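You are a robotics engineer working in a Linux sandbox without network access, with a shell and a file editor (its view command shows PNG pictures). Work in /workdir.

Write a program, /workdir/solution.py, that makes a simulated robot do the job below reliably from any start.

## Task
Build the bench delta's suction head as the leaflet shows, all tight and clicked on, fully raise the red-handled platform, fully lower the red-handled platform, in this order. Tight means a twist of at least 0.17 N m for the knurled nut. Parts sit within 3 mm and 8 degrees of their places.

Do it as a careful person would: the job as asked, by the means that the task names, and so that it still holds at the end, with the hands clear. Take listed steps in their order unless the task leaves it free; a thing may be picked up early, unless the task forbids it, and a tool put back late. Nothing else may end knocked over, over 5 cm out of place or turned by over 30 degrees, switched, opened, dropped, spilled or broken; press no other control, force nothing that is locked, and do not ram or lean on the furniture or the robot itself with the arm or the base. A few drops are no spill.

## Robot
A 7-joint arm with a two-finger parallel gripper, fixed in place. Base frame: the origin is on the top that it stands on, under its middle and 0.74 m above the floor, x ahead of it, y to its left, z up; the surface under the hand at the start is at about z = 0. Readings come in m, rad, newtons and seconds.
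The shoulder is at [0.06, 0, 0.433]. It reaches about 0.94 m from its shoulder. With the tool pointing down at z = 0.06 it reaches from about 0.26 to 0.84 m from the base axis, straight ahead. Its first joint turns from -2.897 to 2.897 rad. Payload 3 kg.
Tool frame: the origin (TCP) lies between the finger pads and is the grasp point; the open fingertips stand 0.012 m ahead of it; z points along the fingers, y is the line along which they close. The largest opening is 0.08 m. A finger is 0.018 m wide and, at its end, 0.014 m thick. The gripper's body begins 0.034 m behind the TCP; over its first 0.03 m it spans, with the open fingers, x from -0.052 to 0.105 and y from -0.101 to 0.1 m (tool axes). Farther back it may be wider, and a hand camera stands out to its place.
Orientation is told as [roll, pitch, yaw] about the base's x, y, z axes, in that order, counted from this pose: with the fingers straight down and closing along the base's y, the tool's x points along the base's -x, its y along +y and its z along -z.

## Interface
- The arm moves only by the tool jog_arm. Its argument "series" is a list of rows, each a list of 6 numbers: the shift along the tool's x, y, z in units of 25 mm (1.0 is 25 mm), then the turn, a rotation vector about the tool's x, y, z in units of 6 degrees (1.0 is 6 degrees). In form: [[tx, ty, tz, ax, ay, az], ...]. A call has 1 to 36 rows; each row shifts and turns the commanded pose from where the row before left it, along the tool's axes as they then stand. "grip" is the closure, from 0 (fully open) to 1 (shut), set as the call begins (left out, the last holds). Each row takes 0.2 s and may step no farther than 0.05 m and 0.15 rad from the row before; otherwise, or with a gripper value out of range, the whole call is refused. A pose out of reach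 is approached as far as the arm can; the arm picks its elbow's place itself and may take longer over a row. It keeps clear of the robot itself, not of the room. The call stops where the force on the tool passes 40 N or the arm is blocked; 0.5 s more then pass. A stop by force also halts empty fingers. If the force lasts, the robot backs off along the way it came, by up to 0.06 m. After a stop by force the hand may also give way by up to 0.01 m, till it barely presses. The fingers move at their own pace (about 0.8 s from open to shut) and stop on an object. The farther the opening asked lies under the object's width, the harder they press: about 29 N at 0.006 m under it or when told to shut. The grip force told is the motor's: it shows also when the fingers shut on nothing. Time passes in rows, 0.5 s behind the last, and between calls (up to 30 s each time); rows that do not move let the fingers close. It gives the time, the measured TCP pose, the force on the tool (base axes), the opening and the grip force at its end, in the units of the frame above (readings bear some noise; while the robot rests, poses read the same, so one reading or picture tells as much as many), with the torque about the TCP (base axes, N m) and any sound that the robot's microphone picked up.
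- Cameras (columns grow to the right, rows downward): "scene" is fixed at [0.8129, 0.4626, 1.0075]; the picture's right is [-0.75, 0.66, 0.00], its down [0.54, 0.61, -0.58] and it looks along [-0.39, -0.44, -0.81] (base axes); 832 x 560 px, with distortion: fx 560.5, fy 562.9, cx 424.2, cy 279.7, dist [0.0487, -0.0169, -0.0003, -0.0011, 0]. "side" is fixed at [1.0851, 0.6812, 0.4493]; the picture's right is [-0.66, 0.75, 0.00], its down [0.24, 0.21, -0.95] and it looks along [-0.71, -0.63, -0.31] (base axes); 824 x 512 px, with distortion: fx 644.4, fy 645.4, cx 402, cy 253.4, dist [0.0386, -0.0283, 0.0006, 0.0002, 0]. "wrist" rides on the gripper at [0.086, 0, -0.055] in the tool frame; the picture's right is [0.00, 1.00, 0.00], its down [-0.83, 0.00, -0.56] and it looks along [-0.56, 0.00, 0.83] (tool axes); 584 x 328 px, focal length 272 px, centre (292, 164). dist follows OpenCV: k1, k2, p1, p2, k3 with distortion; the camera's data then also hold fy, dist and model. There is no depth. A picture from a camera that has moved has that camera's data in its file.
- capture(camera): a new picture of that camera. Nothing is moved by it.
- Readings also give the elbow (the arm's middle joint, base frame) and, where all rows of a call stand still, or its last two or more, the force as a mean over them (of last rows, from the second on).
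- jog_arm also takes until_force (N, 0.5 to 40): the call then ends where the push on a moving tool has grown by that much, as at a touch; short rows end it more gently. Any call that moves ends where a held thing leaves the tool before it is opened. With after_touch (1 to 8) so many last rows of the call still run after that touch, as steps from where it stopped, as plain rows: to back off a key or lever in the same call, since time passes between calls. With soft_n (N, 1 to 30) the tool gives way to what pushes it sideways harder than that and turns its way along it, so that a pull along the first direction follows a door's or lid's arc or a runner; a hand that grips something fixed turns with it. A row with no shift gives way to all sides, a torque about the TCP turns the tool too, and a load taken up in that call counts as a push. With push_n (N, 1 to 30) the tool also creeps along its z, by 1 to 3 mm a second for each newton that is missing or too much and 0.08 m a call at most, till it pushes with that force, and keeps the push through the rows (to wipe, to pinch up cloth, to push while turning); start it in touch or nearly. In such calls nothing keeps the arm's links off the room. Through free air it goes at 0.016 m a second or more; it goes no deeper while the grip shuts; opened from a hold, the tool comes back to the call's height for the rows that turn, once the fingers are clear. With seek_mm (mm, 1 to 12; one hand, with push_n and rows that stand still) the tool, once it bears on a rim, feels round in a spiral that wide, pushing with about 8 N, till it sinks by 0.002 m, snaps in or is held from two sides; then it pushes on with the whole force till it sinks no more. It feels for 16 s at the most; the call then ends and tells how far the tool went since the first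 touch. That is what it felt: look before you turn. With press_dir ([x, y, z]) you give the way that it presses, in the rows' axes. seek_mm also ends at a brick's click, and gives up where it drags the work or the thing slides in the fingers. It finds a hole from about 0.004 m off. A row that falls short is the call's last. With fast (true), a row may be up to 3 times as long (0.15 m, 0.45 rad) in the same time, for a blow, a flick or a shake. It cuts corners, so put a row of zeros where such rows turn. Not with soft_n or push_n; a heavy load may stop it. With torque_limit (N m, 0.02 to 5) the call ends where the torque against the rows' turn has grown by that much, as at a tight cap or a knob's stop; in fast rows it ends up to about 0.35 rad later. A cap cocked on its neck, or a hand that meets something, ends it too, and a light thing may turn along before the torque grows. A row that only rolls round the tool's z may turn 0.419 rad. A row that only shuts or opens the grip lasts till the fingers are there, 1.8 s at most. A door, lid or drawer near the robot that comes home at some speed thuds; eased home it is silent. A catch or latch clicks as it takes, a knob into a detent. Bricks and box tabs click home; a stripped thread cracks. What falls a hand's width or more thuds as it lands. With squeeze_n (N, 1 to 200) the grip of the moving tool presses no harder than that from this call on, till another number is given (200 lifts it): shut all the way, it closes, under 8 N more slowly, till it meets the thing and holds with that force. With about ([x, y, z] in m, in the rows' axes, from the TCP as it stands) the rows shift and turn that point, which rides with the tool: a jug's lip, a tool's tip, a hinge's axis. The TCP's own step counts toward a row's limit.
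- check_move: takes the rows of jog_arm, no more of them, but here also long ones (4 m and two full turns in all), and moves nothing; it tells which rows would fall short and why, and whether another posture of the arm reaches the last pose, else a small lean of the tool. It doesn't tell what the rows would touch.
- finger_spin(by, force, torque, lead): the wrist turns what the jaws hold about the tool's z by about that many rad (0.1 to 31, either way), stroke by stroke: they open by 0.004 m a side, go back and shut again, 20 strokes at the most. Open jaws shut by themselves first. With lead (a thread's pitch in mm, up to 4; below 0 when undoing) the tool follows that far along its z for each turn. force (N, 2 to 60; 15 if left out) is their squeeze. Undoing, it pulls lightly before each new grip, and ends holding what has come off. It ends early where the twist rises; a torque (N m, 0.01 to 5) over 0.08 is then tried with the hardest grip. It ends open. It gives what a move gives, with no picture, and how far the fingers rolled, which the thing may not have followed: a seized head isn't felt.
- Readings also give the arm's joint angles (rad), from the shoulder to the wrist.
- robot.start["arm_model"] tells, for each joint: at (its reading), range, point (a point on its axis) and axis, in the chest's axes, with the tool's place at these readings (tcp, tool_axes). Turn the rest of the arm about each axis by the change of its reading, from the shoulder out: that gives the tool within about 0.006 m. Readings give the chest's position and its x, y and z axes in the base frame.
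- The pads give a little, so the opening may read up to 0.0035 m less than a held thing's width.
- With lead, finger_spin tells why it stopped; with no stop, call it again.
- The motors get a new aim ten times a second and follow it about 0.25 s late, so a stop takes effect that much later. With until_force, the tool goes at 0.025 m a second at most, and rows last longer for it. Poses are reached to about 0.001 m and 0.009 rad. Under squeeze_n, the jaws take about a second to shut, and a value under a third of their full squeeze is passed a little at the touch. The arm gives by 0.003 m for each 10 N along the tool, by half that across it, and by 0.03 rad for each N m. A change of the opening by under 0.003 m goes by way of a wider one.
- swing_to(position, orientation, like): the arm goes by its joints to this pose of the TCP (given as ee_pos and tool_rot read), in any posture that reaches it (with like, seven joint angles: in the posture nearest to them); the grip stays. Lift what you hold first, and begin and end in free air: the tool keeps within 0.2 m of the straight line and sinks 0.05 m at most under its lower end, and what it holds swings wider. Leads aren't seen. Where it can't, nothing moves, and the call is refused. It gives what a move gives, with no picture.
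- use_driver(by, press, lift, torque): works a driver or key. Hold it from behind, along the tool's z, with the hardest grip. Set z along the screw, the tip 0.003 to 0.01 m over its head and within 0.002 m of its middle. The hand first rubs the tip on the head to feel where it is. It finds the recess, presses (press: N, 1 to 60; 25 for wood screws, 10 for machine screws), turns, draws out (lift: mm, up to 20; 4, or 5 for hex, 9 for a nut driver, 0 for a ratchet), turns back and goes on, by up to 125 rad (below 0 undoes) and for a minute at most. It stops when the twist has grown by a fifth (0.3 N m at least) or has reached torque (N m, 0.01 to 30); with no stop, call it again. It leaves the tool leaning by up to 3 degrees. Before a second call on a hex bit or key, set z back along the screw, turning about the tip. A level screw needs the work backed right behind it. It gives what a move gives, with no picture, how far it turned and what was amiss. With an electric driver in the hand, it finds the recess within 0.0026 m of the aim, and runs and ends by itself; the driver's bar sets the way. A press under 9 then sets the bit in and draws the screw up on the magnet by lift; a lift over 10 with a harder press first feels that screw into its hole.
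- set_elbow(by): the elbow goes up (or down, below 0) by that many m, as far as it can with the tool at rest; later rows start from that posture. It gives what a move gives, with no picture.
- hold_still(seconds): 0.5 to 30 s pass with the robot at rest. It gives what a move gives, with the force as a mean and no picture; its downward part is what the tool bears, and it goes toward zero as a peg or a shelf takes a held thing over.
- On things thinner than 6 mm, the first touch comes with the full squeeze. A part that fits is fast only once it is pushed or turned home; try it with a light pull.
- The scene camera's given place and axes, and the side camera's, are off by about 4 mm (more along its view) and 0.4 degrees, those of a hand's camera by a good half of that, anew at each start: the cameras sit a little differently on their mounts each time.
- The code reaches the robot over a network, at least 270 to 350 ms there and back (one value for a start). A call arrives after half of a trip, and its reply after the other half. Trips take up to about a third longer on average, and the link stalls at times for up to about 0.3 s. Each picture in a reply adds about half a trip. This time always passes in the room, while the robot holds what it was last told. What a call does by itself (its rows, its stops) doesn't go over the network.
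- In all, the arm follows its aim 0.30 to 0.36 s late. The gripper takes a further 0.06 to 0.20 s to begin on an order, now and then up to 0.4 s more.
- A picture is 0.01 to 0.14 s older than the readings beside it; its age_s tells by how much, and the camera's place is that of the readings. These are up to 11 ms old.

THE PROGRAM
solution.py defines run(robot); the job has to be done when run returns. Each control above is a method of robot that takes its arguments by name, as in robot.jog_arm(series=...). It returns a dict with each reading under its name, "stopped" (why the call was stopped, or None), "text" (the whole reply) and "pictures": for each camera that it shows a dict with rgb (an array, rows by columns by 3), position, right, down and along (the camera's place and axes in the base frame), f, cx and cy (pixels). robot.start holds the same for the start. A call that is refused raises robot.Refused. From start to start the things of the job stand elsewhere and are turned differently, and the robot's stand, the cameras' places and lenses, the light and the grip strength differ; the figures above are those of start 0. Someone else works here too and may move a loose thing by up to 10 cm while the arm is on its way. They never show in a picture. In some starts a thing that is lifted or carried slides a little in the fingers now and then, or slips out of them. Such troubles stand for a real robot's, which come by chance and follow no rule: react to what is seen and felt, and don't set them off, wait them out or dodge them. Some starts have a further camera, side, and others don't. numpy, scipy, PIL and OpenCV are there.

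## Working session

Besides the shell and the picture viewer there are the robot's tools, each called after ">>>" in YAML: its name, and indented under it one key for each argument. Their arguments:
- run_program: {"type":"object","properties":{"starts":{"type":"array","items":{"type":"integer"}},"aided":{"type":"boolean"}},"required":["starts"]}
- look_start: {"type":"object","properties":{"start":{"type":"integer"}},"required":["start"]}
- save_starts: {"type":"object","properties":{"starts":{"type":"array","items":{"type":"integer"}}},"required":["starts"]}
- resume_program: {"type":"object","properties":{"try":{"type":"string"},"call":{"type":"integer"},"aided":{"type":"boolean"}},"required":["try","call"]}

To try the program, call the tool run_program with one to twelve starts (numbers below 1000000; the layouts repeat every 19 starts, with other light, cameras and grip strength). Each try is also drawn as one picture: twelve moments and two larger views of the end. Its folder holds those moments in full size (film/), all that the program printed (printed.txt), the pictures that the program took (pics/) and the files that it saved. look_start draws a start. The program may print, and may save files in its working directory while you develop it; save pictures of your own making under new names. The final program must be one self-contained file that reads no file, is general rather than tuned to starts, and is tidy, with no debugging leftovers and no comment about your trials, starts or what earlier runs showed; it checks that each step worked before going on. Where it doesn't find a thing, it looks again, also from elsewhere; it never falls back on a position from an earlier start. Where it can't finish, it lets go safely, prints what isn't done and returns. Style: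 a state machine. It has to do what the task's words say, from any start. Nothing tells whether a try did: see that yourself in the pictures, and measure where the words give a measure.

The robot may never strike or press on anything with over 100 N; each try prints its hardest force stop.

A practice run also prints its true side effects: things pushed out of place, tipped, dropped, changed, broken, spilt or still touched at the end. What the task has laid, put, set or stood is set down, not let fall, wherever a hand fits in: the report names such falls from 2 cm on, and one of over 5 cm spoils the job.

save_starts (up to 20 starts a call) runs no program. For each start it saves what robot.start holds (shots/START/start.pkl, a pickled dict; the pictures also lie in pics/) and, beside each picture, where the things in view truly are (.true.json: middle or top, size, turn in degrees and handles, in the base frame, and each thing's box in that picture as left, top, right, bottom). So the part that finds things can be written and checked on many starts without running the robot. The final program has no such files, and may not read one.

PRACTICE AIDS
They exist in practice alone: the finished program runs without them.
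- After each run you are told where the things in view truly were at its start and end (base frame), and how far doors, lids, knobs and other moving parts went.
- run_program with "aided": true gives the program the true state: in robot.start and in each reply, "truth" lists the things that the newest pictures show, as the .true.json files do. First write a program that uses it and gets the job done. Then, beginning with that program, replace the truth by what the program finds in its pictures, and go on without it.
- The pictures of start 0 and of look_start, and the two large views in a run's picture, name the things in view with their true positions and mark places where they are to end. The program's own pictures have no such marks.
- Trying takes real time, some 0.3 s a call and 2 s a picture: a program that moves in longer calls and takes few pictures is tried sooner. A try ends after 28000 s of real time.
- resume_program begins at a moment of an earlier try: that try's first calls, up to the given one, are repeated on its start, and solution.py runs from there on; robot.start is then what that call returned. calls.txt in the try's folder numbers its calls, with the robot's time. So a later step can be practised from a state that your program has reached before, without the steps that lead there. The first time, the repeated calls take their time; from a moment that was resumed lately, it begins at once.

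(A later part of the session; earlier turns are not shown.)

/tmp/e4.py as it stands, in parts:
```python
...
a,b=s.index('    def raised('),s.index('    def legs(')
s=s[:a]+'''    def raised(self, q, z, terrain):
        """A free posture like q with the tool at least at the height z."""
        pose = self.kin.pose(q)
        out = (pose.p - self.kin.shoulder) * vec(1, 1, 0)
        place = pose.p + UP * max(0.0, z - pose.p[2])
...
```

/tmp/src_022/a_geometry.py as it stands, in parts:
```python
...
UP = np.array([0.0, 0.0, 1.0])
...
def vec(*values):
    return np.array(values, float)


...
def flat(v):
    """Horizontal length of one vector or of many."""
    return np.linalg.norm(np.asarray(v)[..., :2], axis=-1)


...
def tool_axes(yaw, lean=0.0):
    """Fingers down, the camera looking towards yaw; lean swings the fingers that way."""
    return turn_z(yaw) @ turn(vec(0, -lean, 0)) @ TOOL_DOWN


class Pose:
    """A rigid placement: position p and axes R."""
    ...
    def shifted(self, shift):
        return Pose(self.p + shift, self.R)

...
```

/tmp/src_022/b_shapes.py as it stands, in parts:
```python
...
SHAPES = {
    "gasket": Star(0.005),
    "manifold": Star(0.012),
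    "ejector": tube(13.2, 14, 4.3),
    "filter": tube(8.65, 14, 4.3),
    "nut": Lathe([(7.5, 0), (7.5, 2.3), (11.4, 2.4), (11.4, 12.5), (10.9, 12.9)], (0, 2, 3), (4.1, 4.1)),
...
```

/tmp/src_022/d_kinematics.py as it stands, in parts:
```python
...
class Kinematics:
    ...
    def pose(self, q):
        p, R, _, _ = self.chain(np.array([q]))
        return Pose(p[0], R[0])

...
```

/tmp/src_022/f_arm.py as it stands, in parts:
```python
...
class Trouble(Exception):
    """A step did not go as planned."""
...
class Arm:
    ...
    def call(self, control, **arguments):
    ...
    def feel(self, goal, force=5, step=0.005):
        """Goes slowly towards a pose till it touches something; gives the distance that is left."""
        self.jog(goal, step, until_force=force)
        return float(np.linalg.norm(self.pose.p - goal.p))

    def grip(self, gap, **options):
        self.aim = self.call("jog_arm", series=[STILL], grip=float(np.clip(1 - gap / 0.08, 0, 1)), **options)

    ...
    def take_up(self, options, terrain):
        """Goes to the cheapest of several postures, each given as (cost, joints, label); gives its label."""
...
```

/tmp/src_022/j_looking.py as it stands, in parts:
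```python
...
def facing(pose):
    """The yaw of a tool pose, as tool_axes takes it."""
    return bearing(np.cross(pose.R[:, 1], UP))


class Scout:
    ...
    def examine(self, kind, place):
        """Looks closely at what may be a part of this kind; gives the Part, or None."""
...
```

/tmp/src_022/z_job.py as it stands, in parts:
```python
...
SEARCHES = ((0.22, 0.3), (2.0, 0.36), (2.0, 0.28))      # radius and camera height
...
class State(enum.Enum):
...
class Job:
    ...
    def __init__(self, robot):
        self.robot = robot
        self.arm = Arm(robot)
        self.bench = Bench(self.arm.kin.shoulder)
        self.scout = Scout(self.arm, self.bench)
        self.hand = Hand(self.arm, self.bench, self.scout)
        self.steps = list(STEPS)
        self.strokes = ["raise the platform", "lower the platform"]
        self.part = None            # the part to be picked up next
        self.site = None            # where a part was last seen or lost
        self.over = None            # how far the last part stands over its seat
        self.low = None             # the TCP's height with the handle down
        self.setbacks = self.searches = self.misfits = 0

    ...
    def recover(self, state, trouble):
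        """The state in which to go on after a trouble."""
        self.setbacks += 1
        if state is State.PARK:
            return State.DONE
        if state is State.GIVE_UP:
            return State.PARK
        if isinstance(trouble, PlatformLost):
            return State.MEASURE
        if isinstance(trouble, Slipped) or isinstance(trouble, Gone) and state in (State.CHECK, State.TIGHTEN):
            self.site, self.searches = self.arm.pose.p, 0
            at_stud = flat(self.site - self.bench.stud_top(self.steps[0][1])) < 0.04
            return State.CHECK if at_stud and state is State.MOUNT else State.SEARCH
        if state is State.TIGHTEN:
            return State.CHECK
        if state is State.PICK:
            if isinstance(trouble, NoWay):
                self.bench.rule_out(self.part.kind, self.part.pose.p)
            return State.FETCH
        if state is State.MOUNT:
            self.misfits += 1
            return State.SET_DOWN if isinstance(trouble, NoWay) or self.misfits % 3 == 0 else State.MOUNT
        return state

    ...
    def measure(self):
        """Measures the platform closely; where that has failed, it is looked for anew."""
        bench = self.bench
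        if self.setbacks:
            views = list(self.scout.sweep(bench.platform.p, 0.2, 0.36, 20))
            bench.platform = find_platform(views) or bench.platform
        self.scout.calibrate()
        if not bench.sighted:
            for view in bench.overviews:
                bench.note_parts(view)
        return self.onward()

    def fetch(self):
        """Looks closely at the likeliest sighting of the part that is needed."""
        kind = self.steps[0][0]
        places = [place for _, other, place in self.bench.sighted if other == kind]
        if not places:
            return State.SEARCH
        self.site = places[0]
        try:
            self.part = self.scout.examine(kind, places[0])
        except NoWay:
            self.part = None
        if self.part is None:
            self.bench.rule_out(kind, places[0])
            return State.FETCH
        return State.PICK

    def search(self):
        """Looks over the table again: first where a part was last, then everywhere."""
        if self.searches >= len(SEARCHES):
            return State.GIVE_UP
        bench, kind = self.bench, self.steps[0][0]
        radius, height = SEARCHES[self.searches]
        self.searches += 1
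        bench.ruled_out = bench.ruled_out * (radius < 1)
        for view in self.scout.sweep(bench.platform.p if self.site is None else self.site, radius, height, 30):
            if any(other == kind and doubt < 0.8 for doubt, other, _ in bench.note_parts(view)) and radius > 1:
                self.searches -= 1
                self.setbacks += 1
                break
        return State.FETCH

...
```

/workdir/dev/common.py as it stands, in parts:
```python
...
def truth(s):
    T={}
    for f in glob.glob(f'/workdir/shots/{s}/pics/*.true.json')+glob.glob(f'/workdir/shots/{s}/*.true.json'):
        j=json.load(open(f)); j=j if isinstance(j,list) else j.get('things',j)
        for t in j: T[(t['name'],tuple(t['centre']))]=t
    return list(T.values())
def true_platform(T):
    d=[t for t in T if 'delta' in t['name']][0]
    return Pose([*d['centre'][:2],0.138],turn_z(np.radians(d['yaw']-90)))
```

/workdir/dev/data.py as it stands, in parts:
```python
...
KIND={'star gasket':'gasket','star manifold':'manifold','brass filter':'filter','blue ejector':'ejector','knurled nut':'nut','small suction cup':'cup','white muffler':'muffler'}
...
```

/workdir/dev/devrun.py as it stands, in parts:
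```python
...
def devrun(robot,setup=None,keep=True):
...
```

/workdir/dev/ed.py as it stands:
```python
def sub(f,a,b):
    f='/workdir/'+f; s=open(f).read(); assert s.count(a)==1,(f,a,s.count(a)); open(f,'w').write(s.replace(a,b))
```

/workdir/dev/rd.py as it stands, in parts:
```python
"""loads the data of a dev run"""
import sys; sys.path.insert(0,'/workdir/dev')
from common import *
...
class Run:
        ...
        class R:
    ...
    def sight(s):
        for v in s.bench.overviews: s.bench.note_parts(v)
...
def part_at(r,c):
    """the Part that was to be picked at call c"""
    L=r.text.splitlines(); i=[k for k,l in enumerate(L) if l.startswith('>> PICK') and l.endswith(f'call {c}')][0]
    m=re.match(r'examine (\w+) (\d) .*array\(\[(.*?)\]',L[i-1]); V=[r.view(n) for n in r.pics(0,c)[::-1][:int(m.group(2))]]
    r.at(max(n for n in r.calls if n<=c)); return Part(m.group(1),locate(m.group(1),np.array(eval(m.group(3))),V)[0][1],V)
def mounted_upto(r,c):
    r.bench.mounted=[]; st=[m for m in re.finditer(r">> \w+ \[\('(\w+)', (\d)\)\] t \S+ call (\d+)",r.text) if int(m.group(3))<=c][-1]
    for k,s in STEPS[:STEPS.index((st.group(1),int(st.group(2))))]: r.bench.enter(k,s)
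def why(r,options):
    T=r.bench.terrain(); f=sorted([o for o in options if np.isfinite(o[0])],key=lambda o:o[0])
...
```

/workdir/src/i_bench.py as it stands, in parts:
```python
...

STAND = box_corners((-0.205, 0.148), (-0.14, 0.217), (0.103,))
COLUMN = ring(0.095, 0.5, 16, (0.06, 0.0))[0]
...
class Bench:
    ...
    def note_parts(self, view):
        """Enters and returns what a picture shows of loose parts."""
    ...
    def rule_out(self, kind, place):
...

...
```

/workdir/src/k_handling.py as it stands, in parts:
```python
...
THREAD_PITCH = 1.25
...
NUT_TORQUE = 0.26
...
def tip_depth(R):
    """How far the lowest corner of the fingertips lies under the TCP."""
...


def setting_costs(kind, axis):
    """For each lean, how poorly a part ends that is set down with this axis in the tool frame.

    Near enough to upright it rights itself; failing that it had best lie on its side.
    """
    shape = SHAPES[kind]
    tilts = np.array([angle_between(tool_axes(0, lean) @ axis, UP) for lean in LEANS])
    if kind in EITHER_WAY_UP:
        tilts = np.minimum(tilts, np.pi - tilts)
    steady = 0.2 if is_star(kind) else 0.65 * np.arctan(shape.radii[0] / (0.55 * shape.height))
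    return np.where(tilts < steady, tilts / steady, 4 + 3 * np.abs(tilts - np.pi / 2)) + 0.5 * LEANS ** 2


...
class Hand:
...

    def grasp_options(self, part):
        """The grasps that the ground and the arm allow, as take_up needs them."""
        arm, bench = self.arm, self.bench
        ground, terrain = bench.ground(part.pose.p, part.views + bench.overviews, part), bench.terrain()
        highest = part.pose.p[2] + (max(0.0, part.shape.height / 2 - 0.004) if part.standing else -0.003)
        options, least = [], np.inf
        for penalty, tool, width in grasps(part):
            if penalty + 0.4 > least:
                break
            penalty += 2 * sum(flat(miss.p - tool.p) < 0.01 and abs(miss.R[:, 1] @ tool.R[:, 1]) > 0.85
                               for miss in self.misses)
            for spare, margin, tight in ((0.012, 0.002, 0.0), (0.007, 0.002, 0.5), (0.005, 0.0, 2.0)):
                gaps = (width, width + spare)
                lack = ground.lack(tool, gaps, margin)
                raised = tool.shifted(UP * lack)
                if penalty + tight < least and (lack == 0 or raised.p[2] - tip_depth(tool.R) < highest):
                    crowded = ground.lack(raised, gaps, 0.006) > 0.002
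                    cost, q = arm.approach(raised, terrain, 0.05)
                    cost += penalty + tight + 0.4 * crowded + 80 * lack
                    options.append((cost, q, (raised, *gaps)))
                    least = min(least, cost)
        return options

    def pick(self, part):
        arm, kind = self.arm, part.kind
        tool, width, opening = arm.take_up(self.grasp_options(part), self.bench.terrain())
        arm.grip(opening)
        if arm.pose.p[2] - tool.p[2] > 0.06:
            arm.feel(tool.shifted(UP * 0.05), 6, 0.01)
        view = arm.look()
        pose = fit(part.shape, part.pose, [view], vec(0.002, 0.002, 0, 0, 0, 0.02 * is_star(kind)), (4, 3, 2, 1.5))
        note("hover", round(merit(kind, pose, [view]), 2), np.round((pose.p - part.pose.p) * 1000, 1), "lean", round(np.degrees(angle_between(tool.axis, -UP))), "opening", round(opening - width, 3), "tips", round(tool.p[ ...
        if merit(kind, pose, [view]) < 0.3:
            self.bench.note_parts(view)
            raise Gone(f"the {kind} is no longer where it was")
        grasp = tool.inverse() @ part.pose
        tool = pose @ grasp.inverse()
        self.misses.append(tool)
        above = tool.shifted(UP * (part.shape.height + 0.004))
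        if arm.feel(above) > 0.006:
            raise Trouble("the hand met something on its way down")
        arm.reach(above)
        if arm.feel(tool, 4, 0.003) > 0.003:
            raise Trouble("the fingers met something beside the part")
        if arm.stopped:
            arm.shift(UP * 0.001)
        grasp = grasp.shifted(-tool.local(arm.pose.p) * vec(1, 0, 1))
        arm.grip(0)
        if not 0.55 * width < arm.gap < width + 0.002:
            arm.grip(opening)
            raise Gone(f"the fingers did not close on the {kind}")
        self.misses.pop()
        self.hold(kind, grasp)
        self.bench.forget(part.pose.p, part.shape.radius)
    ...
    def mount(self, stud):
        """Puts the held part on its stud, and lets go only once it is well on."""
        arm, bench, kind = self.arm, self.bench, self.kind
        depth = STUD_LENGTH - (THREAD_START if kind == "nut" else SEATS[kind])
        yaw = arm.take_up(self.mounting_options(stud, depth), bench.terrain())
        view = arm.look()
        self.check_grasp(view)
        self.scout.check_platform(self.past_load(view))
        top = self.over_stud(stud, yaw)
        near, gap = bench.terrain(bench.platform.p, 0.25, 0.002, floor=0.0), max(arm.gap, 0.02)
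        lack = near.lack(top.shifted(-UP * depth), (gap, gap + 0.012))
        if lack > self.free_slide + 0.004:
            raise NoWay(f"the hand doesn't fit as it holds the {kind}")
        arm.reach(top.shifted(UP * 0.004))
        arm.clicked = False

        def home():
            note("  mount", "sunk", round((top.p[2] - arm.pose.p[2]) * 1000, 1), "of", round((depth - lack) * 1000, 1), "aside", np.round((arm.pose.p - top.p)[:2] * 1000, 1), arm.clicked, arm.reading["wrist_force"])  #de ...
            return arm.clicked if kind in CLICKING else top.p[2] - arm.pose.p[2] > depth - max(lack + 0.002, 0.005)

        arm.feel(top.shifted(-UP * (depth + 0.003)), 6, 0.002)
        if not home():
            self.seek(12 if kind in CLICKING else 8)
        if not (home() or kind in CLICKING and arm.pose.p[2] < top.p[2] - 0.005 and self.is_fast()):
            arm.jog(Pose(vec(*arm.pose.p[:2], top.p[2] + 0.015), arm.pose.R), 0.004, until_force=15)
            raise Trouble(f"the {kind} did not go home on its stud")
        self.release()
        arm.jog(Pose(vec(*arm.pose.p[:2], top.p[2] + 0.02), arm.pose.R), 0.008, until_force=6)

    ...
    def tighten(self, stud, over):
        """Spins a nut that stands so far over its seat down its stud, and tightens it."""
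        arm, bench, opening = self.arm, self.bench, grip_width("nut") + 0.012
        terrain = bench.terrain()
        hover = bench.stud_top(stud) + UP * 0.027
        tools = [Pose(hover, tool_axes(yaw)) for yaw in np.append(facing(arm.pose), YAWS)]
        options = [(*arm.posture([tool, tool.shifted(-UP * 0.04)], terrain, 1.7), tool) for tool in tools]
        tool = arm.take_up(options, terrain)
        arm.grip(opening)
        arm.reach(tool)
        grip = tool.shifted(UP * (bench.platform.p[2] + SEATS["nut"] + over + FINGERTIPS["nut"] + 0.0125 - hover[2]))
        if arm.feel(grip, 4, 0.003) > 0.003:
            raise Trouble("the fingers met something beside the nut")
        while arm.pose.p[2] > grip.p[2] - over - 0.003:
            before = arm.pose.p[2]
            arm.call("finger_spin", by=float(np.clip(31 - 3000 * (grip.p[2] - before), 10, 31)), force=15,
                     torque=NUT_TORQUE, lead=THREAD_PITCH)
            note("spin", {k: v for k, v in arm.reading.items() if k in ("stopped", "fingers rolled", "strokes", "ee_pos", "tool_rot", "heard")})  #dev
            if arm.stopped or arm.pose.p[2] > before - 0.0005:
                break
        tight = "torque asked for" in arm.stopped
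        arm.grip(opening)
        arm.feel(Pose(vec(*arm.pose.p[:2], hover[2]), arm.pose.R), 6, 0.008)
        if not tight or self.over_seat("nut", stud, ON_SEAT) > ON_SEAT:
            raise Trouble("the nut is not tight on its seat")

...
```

```bash
cd /workdir; cat > /tmp/e3.py <<'E'
import sys; sys.path.insert(0,'/workdir/dev')
from ed import sub
K='src/k_handling.py'; Z='src/z_job.py'
sub(K,'''    def grasp_options(self, part):
        """The grasps that the ground and the arm allow, as take_up needs them."""
        arm, bench = self.arm, self.bench
        ground, terrain = bench.ground(part.pose.p, part.views + bench.overviews, part), bench.terrain()
        highest = part.pose.p[2] + (max(0.0, part.shape.height / 2 - 0.004) if part.standing else -0.003)
        options, least = [], np.inf
''','''    def grasp_options(self, part, ground):
        """The grasps that the ground and the arm allow, as take_up needs them."""
        arm, terrain = self.arm, self.bench.terrain()
        options, least = [], np.inf
''')
sub(K,'''raised.p[2] - tip_depth(tool.R) < highest):''','''tip_height(raised) < part.highest_grip):''')
sub(K,'''def setting_costs(''','''def tip_height(tool):
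    return tool.p[2] - tip_depth(tool.R)


def setting_costs(''')
sub(K,'''    def pick(self, part):
        arm, kind = self.arm, part.kind
        tool, width, opening = arm.take_up(self.grasp_options(part), self.bench.terrain())
''','''    def go_over(self, part):
        """Goes over the best grasp. Where the pictures show room for none, the fingers are left to feel for it."""
        bench, place = self.bench, part.pose.p
        try:
            ground = bench.ground(place, part.views + bench.overviews, part)
            return self.arm.take_up(self.grasp_options(part, ground), bench.terrain())
        except NoWay:
            ground = bench.terrain(place, 0.2, 0.002, floor=bench.level)
            return self.arm.take_up(self.grasp_options(part, ground), bench.terrain())

    def pick(self, part):
        arm, kind = self.arm, part.kind
        tool, width, opening = self.go_over(part)
''')
sub(K,'''        if arm.feel(tool, 4, 0.003) > 0.003:
            raise Trouble("the fingers met something beside the part")
''','''        if arm.feel(tool, 4, 0.003) > 0.003 and tip_height(arm.pose) > part.highest_grip - 0.001:
            raise Trouble("the fingers met something beside the part")
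''')
sub(K,'''        arm.feel(top.shifted(-UP * (depth + 0.003)), 6, 0.002)
        if not home():
''','''        arm.feel(top.shifted(-UP * (depth + 0.003)), 6, 0.002)
        if not home() and arm.pose.p[2] < top.p[2] - 0.006:
            arm.feel(arm.aim.shifted(UP * (top.p[2] - depth - 0.003 - arm.aim.p[2])), 9, 0.002)
        if not home():
''')
sub(K,'''        while arm.pose.p[2] > grip.p[2] - over - 0.003:
            before = arm.pose.p[2]
            arm.call("finger_spin", by=float(np.clip(31 - 3000 * (grip.p[2] - before), 10, 31)), force=15,
                     torque=NUT_TORQUE, lead=THREAD_PITCH)
''','''        seated = grip.p[2] - over
        for _ in range(6):
            if arm.pose.p[2] < seated:
                arm.feel(Pose(vec(*arm.pose.p[:2], seated + 0.001), arm.pose.R), 6, 0.003)
            turns = (arm.pose.p[2] - seated + 0.002) * 1000 / THREAD_PITCH
            arm.call("finger_spin", by=float(np.clip(2 * np.pi * turns, 10, 31)), force=15, torque=NUT_TORQUE,
                     lead=THREAD_PITCH)
''')
sub(K,'''            if arm.stopped or arm.pose.p[2] > before - 0.0005:
''','''            if arm.stopped:
''')
sub(Z,'''        places = [place for _, other, place in self.bench.sighted if other == kind]
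        if not places:
            return State.SEARCH
        self.site = places[0]
        try:
            self.part = self.scout.examine(kind, places[0])
        except NoWay:
            self.part = None
        if self.part is None:
            self.bench.rule_out(kind, places[0])
            return State.FETCH
''','''        doubts = [(doubt + 0.6 * sum(flat(place - there) < 0.015 for there in self.awkward), place)
                  for doubt, other, place in self.bench.sighted if other == kind]
        doubt, place = min(doubts, key=lambda item: item[0], default=(np.inf, None))
        if doubt > 1.7 + self.searches:
            return State.SEARCH
        if doubt < 0.6:
            self.site = place
        try:
            self.part = self.scout.examine(kind, place)
        except NoWay:
            self.part = None
        if self.part is None:
            self.bench.rule_out(kind, place)
            return State.FETCH
''')
sub(Z,'''            if isinstance(trouble, NoWay):
                self.bench.rule_out(self.part.kind, self.part.pose.p)
            return State.FETCH
''','''            self.awkward.append(self.part.pose.p)
            return State.FETCH
''')
sub(Z,'''        bench, kind = self.bench, self.steps[0][0]
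        radius, height = SEARCHES[self.searches]''','''        bench = self.bench
        radius, height = SEARCHES[self.searches]''')
sub(Z,'''            if any(other == kind and doubt < 0.8 for doubt, other, _ in bench.note_parts(view)) and radius > 1:
                self.searches -= 1
                self.setbacks += 1
                break
''','''            bench.note_parts(view)
''')
sub(Z,'''        self.over = None  ''','''        self.awkward = []           # places at which picking a part up has failed
        self.over = None  ''')
E
python /tmp/e3.py; cat > dev/t49.py <<'E'
from rd import *
for n,c in ((37,297),(30,299),(34,124),(34,174),(28,201),(28,208),(25,319),(25,395),(24,167),(26,450),(21,179)):
    r=Run(f'022_start{n}'); r.sight()
    c=max([int(m.group(1)) for m in re.finditer(r'>> PICK .* call (\d+)',r.text) if int(m.group(1))<=c])
    mounted_upto(r,c); p=part_at(r,c); t=time.time(); O=r.hand.grasp_options(p,r.bench.ground(p.pose.p,p.views+r.bench.overviews,p)); t=time.time()-t
    s=''
    for o in sorted(O,key=lambda o:o[0])[:2]:
        tool,w,op=o[2]; s+=f' | {o[0]:.1f} yaw {np.degrees(facing(tool)):.0f} lean {np.degrees(np.arcsin(-tool.R[2,0])):.0f} w {w:.3f}+{op-w:.3f} tips {tool.p[2]-tip_depth(tool.R):.4f}'
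    print(n,p.kind,p.pose.p,round(np.degrees(p.pose.tilt)),why(r,O),f't {t:.1f}',s)
E
python dev/t49.py; python -c "
import sys; sys.path.insert(0,'src')
from a_geometry import *
print(tool_axes(0,0.5))"
```

```text
37 nut [0.4923 0.1828 0.0076] 15 options 16 finite 16 routes [13, 13, 13, 13] start clear 0.020 best [5.3, 5.4] t 0.7  | 5.3 yaw 3 lean -0 w 0.024+0.012 tips 0.0078 | 5.4 yaw -177 lean -0 w 0.024+0.012 tips 0.0078
30 nut [0.4775 0.2599 0.0109] 47 options 34 finite 34 routes [13, 13, 12, 13] start clear 0.025 best [1.1, 1.1] t 0.9  | 1.1 yaw 46 lean -20 w 0.023+0.012 tips 0.0090 | 1.1 yaw 46 lean -25 w 0.023+0.012 tips 0.0090
34 filter [0.1719 0.1418 0.0064] 0 options 13 finite 13 routes [6, 6, 6, 6] start clear 0.038 best [3.9, 4.4] t 2.2  | 3.9 yaw 0 lean -25 w 0.017+0.012 tips 0.0024 | 4.4 yaw 0 lean -25 w 0.017+0.007 tips 0.0024
34 filter [0.1719 0.1416 0.0061] 0 options 11 finite 11 routes [6, 6, 6, 6] start clear 0.038 best [3.9, 4.1] t 2.0  | 3.9 yaw 0 lean -25 w 0.017+0.012 tips 0.0013 | 4.1 yaw 0 lean -30 w 0.017+0.012 tips 0.0011
28 nut [0.1539 0.2348 0.0058] 0 options 7 finite 7 routes [13, 13, 13, 13] start clear 0.061 best [3.0, 3.0] t 2.5  | 3.0 yaw 60 lean -25 w 0.023+0.012 tips 0.0028 | 3.0 yaw 75 lean -25 w 0.023+0.012 tips 0.0028
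28 nut [0.2819 0.0988 0.0138] 0 options 18 finite 18 routes [11, 11, 13, 13] start clear 0.036 best [1.0, 1.0] t 0.9  | 1.0 yaw -120 lean -0 w 0.023+0.012 tips 0.0109 | 1.0 yaw -135 lean -0 w 0.023+0.012 tips 0.0109
25 nut [0.2725 0.4663 0.0106] 45 options 32 finite 32 routes [13, 13, 13, 13] start clear 0.025 best [5.8, 6.0] t 1.7  | 5.8 yaw 133 lean -20 w 0.023+0.012 tips 0.0087 | 6.0 yaw 133 lean -30 w 0.023+0.012 tips 0.0087
25 muffler [0.2334 0.1961 0.008 ] 95 options 8 finite 8 routes [12, 12, 12, 13] start clear 0.022 best [7.1, 7.3] t 1.3  | 7.1 yaw 61 lean -40 w 0.024+0.012 tips 0.0053 | 7.3 yaw 61 lean -50 w 0.024+0.012 tips 0.0056
24 filter [0.2254 0.1246 0.0078] 86 options 4 finite 4 routes [10, 10, 10, 10] start clear 0.031 best [1.5, 1.7] t 0.6  | 1.5 yaw 49 lean -45 w 0.017+0.012 tips 0.0010 | 1.7 yaw 49 lean -50 w 0.017+0.012 tips 0.0050
26 cup [0.0862 0.6814 0.0138] 180 options 48 finite 30 routes [12, 12, 12, 13] start clear 0.027 best [5.0, 5.1] t 1.5  | 5.0 yaw -105 lean -50 w 0.029+0.012 tips 0.0042 | 5.1 yaw 15 lean -50 w 0.029+0.012 tips 0.0064
21 filter [0.24   0.1782 0.0079] 89 options 2 finite 2 routes [12, 12] start clear 0.021 best [1.7, 2.2] t 0.8  | 1.7 yaw 70 lean -50 w 0.017+0.012 tips 0.0043 | 2.2 yaw 70 lean -50 w 0.017+0.007 tips 0.0043
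[[-0.87758256  0.          0.47942554]
 [ 0.          1.          0.        ]
 [-0.47942554  0.         -0.87758256]]
```

```bash
cd /workdir; sed -i 's/(-0.14, 0.217), (0.103,))/(-0.14, 0.217), (0.107,))/' src/i_bench.py; cat dev/devrun.py dev/build.py dev/tap.py; cat src/header.txt; ls runs/021_start36 runs/022_start34; tail -30 solution.py
```

```text
import sys,traceback; sys.path.insert(0,'/workdir/dev')
from tap import *
import io,contextlib
import z_job
from z_job import *
def devrun(robot,setup=None,keep=True):
    tap=Tap(robot); t0=time.time(); out=open('log.txt','w',buffering=1)
    job=Job(tap)
    with contextlib.redirect_stdout(out):
        try:
            if setup: setup(job,tap)
            job.run()
        except Exception: traceback.print_exc(file=out)
    out.close()
    b=job.bench
    if keep:
        for l in tap.log: l['pic']['rgb']=cv2.imencode('.png',np.ascontiguousarray(l['pic']['rgb']))[1]
        pickle.dump(dict(start=dict(robot.start),log=tap.log,calls=tap.calls,mount=job.arm.mount,platform=b.platform and (b.platform.p,b.platform.R),leaflet=b.leaflet and (b.leaflet.p,b.leaflet.R)),open('data.pkl','wb'))
    L=open('log.txt').read().splitlines()
    print('rt %.0f'%(time.time()-t0),L[-1][:150] if L else '')
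import glob,sys,re
dev=len(sys.argv)>1
out=[]
for f in sorted(glob.glob('/workdir/src/[a-z]_*.py')):
    L=[l for l in open(f).read().splitlines() if not (l.endswith('#dev') and (not dev or re.match(r'from \w+ import \*',l)))]
    out.append('\n'.join(L).strip('\n'))
head=open('/workdir/src/header.txt').read()
s=head+'\n\n\n'.join(out)+'\n'
if dev:
    t=open('/workdir/dev/tap.py').read().replace("; sys.path.insert(0,'/workdir/src')","")
    d=open('/workdir/dev/devrun.py').read(); d=d[d.index('def devrun'):]
    s+='\nimport io,contextlib,traceback\n'+t+d+'\n'+(open(sys.argv[1]).read() if sys.argv[1].endswith('.py') else 'def run(robot): devrun(robot)\n')
open('/workdir/solution.py','w').write(s); compile(s,'s','exec'); print(len(s.splitlines()),'lines')
import sys,pickle,time; sys.path.insert(0,'/workdir/src')
import numpy as np
np.set_printoptions(precision=4,suppress=True,linewidth=200,legacy='1.25')
class Tap:
    """wraps robot, logs"""
    def __init__(s,robot,verbose=False): s.r=robot; s.start=robot.start; s.Refused=robot.Refused; s.log=[]; s.last=robot.start; s.truth=robot.start.get('truth'); s.n=0; s.verbose=verbose; s.calls=[]; s.t0=time.time(); s.limit=5400
    def __getattr__(s,name):
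        def f(**k):
            if time.time()-s.t0>s.limit or s.n>2500: raise RuntimeError('dev watchdog')
            try: x=getattr(s.r,name)(**k)
            except s.r.Refused as e: print('   REFUSED',name,str(e)[:100]); raise
            finally: s.n+=1
            if 'ee_pos' in x: s.last=x
            r={a:b for a,b in s.last.items() if a not in('truth','pictures','arm_model')}
            s.calls.append((s.n,name,k,r))
            st=x.get('stopped') or ''
            if s.verbose and name!='capture' or x.get('heard') or st and 'as much as was asked' not in st: print('   #%d'%s.n,name,{a:b for a,b in k.items() if a not in('series','like','position','orientation','press_dir')},st[:90],x.get('heard') or '',x['ee_pos'],x['wrist_force'],x['finger_gap'])
            if x.get('truth'): s.truth=x['truth']
            if name=='capture': s.log.append(dict(n=s.n,pic=x['pictures'][k['camera']],cam=k['camera'],truth=x.get('truth'),reading=r))
            return x
        return f
"""Builds the bench delta's suction head, then raises and lowers its platform.

Everything is found by fitting the kit's shapes to the edges in the wrist camera's pictures.
Each part is examined, picked up, put on its stud by feel and checked; one that is not
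upright is first stood up on the bare table. The state machine is the class Job at the end.
"""

runs/021_start36:
calls.txt
film
film.png
log.txt
printed.txt
rec.pkl
solution.py

runs/022_start34:
calls.txt
data.pkl
film
film.png
log.txt
pics
printed.txt
solution.py
            if time.time()-s.t0>s.limit or s.n>2500: raise RuntimeError('dev watchdog')
            try: x=getattr(s.r,name)(**k)
            except s.r.Refused as e: print('   REFUSED',name,str(e)[:100]); raise
            finally: s.n+=1
            if 'ee_pos' in x: s.last=x
            r={a:b for a,b in s.last.items() if a not in('truth','pictures','arm_model')}
            s.calls.append((s.n,name,k,r))
            st=x.get('stopped') or ''
            if s.verbose and name!='capture' or x.get('heard') or st and 'as much as was asked' not in st: print('   #%d'%s.n,name,{a:b for a,b in k.items() if a not in('series','like','position','orientation','press_dir')},st[:90],x.get('heard') or '',x['ee_pos'],x['wrist_force'],x['finger_gap'])
            if x.get('truth'): s.truth=x['truth']
            if name=='capture': s.log.append(dict(n=s.n,pic=x['pictures'][k['camera']],cam=k['camera'],truth=x.get('truth'),reading=r))
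            return x
        return f
def devrun(robot,setup=None,keep=True):
    tap=Tap(robot); t0=time.time(); out=open('log.txt','w',buffering=1)
    job=Job(tap)
    with contextlib.redirect_stdout(out):
        try:
            if setup: setup(job,tap)
            job.run()
        except Exception: traceback.print_exc(file=out)
    out.close()
    b=job.bench
    if keep:
        for l in tap.log: l['pic']['rgb']=cv2.imencode('.png',np.ascontiguousarray(l['pic']['rgb']))[1]
        pickle.dump(dict(start=dict(robot.start),log=tap.log,calls=tap.calls,mount=job.arm.mount,platform=b.platform and (b.platform.p,b.platform.R),leaflet=b.leaflet and (b.leaflet.p,b.leaflet.R)),open('data.pkl','wb'))
    L=open('log.txt').read().splitlines()
    print('rt %.0f'%(time.time()-t0),L[-1][:150] if L else '')

def run(robot): devrun(robot)
```

```bash
cd /workdir; python - <<'E'
import sys; sys.path.insert(0,'/workdir/dev')
from data import *
from i_bench import *
for n in range(19):
    T={}
    for m in (n,n+19):
        for t in truth(m):
            if t['name'] in KIND: T[(KIND[t['name']],round(t['centre'][0],2),round(t['centre'][1],2))]=t
    out=[]
    for (k,x,y),t in T.items():
        c=t['centre']; d=np.hypot(max(0,c[0]-.147,-.205-c[0]),max(0,c[1]-.2154,-.14-c[1])); h=SHAPES[k].height
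        odd=abs(t['size'][2]-h)>0.002
        if d<0.06 or odd: out.append(f"{k}({c[0]:.3f},{c[1]:.3f}) d{d*1000:.0f}"+(' ODD'*odd))
    print(n,len(T),out)
print(t)
E
```

```text
0 14 []
1 14 []
2 14 []
3 14 []Traceback (most recent call last):
  File "<stdin>", line 13, in <module>
TypeError: can't multiply sequence by non-int of type 'numpy.bool'
```

```bash
cd /workdir; python - <<'E'
import sys; sys.path.insert(0,'/workdir/dev')
from data import *
from i_bench import *
for n in range(19):
    T={}
    for m in (n,n+19):
        for t in truth(m):
            if t['name'] in KIND: T[(KIND[t['name']],round(t['centre'][0],2),round(t['centre'][1],2))]=t
    out=[]
    for (k,x,y),t in T.items():
        c=t['centre']; d=np.hypot(max(0,c[0]-.147,-.205-c[0]),max(0,c[1]-.2154,-.14-c[1])); h=SHAPES[k].height
        odd=min(abs(c[2]-h/2),abs(c[2]-h/2-.008))>0.0012
        if d<0.06 or odd: out.append(f"{k}({c[0]:.3f},{c[1]:.3f},{c[2]:.3f}) d{d*1000:.0f}"+(' ODD'*int(odd)))
    print(n,len(T),out)
print(t)
E
```

```text
0 14 ['gasket(0.449,-0.375,0.023) d383 ODD']
1 14 ['gasket(0.420,-0.377,0.023) d362 ODD', 'manifold(0.285,-0.374,0.026) d272 ODD']
2 14 ['gasket(0.387,-0.482,0.023) d418 ODD', 'manifold(0.254,-0.458,0.026) d336 ODD']
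3 14 ['gasket(0.427,-0.490,0.023) d448 ODD']
4 14 ['gasket(0.427,-0.354,0.023) d352 ODD', 'manifold(0.293,-0.337,0.026) d245 ODD', 'cup(0.183,0.208,0.014) d36']
5 14 ['gasket(0.712,-0.051,0.023) d565 ODD', 'manifold(0.633,-0.160,0.026) d486 ODD']
6 14 ['gasket(0.692,0.396,0.023) d574 ODD', 'nut(0.185,0.233,0.015) d42', 'nut(0.273,0.466,0.011) d280 ODD', 'cup(0.136,0.266,0.022) d51', 'cup(0.035,0.267,0.014) d52', 'muffler(0.233,0.196,0.008) d86 ODD']
7 14 ['gasket(0.587,0.070,0.023) d440 ODD', 'manifold(0.483,-0.017,0.026) d336 ODD']
8 14 ['gasket(0.674,-0.073,0.023) d527 ODD']
9 14 ['gasket(0.327,-0.431,0.023) d342 ODD', 'manifold(0.195,-0.461,0.026) d325 ODD', 'nut(0.154,0.235,0.007) d21']
10 14 ['gasket(0.444,-0.508,0.023) d473 ODD']
11 14 ['gasket(0.758,-0.146,0.023) d611 ODD', 'nut(0.478,0.260,0.011) d334 ODD', 'cup(0.163,0.197,0.014) d16']
12 14 ['gasket(0.172,-0.174,0.023) d42 ODD']
13 14 ['gasket(-0.080,-0.650,0.023) d510 ODD', 'manifold(-0.187,-0.567,0.026) d427 ODD']
14 14 ['gasket(0.702,0.411,0.023) d588 ODD', 'manifold(0.715,0.277,0.026) d571 ODD']
15 14 ['gasket(0.378,-0.452,0.023) d388 ODD', 'filter(0.172,0.142,0.007) d25', 'filter(0.189,0.238,0.007) d48']
16 14 ['gasket(0.703,-0.093,0.023) d556 ODD', 'manifold(0.607,-0.188,0.026) d462 ODD', 'filter(0.196,0.167,0.011) d49 ODD']
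17 14 ['gasket(-0.084,-0.615,0.023) d475 ODD', 'manifold(-0.203,-0.550,0.026) d410 ODD']
18 14 ['gasket(0.430,-0.474,0.023) d438 ODD', 'manifold(0.296,-0.461,0.026) d354 ODD', 'nut(0.491,0.180,0.010) d344 ODD']
{'name': 'white muffler', 'centre': [0.436, 0.132, 0.019], 'size': [0.016, 0.016, 0.022], 'yaw': 21.0, 'tilt': 0, 'foot_top_z': [0.008, 0.03], 'box': [485, 396, 495, 412]}
```

```bash
cd /workdir; python - <<'E'
import sys; sys.path.insert(0,'/workdir/dev')
from data import *
from i_bench import *
D={}
for n in (23,24,25,26,28,30,34,35,37):
    T={}
    for m in (n,n-19):
        for t in truth(m):
            if t['name'] in KIND: T[(KIND[t['name']],round(t['centre'][0],2),round(t['centre'][1],2))]=t
    out=[]
    for (k,x,y),t in T.items():
        c=t['centre']; d=np.hypot(max(0,c[0]-.147,-.205-c[0]),max(0,c[1]-.2154,-.14-c[1]))
        if (d<0.04 or t['tilt']>10) and k not in('gasket','manifold'): out.append((k,c[0],c[1],t['tilt']))
    D[n]=(tuple(float(x) for x in np.round(true_platform(truth(n)).p[:2],3)),out); print(n,D[n])
open('/tmp/exp.py','w').write('TARGETS='+repr(list(D.values()))+'''
def setup(job,tap):
    measure=job.measure
    def first():
        measure(); job.measure=measure; b=job.bench
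        T=min(TARGETS,key=lambda t:flat(np.array(t[0])-b.platform.p[:2]))[1]
        keep=[min([s for s in b.sighted if s[1]==k],key=lambda s:flat(s[2][:2]-vec(x,y))) for k,x,y,_ in T]
        others=[s for s in b.sighted if not any(s is q for q in keep)]
        job.awkward=[s[2] for s in others for _ in range(4)]
        b.sighted=[(0.0,s[1],s[2]) for s in keep]+others
        job.steps=[(t[0],i) for i,t in enumerate(T)]
        return State.FETCH
    job.measure=first; job.check=job.step_done; job.raise_platform=lambda: State.PARK; job.search=lambda: State.GIVE_UP
    tap.limit=2000
def run(robot): devrun(robot,setup)
''')
E
python dev/build.py /tmp/exp.py
```

```text
23 ((0.36, -0.085), [('cup', 0.183, 0.208, 0)])
24 ((0.456, 0.053), [('filter', 0.225, 0.124, 90), ('cup', 0.24, 0.369, 84)])
25 ((0.45, 0.366), [('nut', 0.273, 0.466, 46), ('muffler', 0.233, 0.196, 92)])
26 ((0.315, 0.195), [('filter', 0.008, 0.34, 90)])
28 ((0.26, -0.185), [('nut', 0.154, 0.235, 0)])
30 ((0.527, -0.017), [('nut', 0.478, 0.26, 46), ('cup', 0.163, 0.197, 0)])
34 ((0.31, -0.185), [('filter', 0.172, 0.142, 0)])
35 ((0.456, 0.053), [('filter', 0.196, 0.167, 32)])
37 ((0.36, -0.185), [('nut', 0.491, 0.18, 31)])
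2126 lines
```

```bash
cd /workdir; sed -i 's/key=lambda t:flat(np.array(t\[0\])-b.platform.p\[:2\]))/key=lambda t:flat(np.array(t[0])-b.platform.p[:2])+np.mean([min([flat(s[2][:2]-vec(x,y)) for s in b.sighted if s[1]==k]+[1]) for k,x,y,_ in t[1]]))/' /tmp/exp.py; python dev/build.py /tmp/exp.py; grep -c "np.mean(\[min" solution.py
```

```text
2126 lines
1
```

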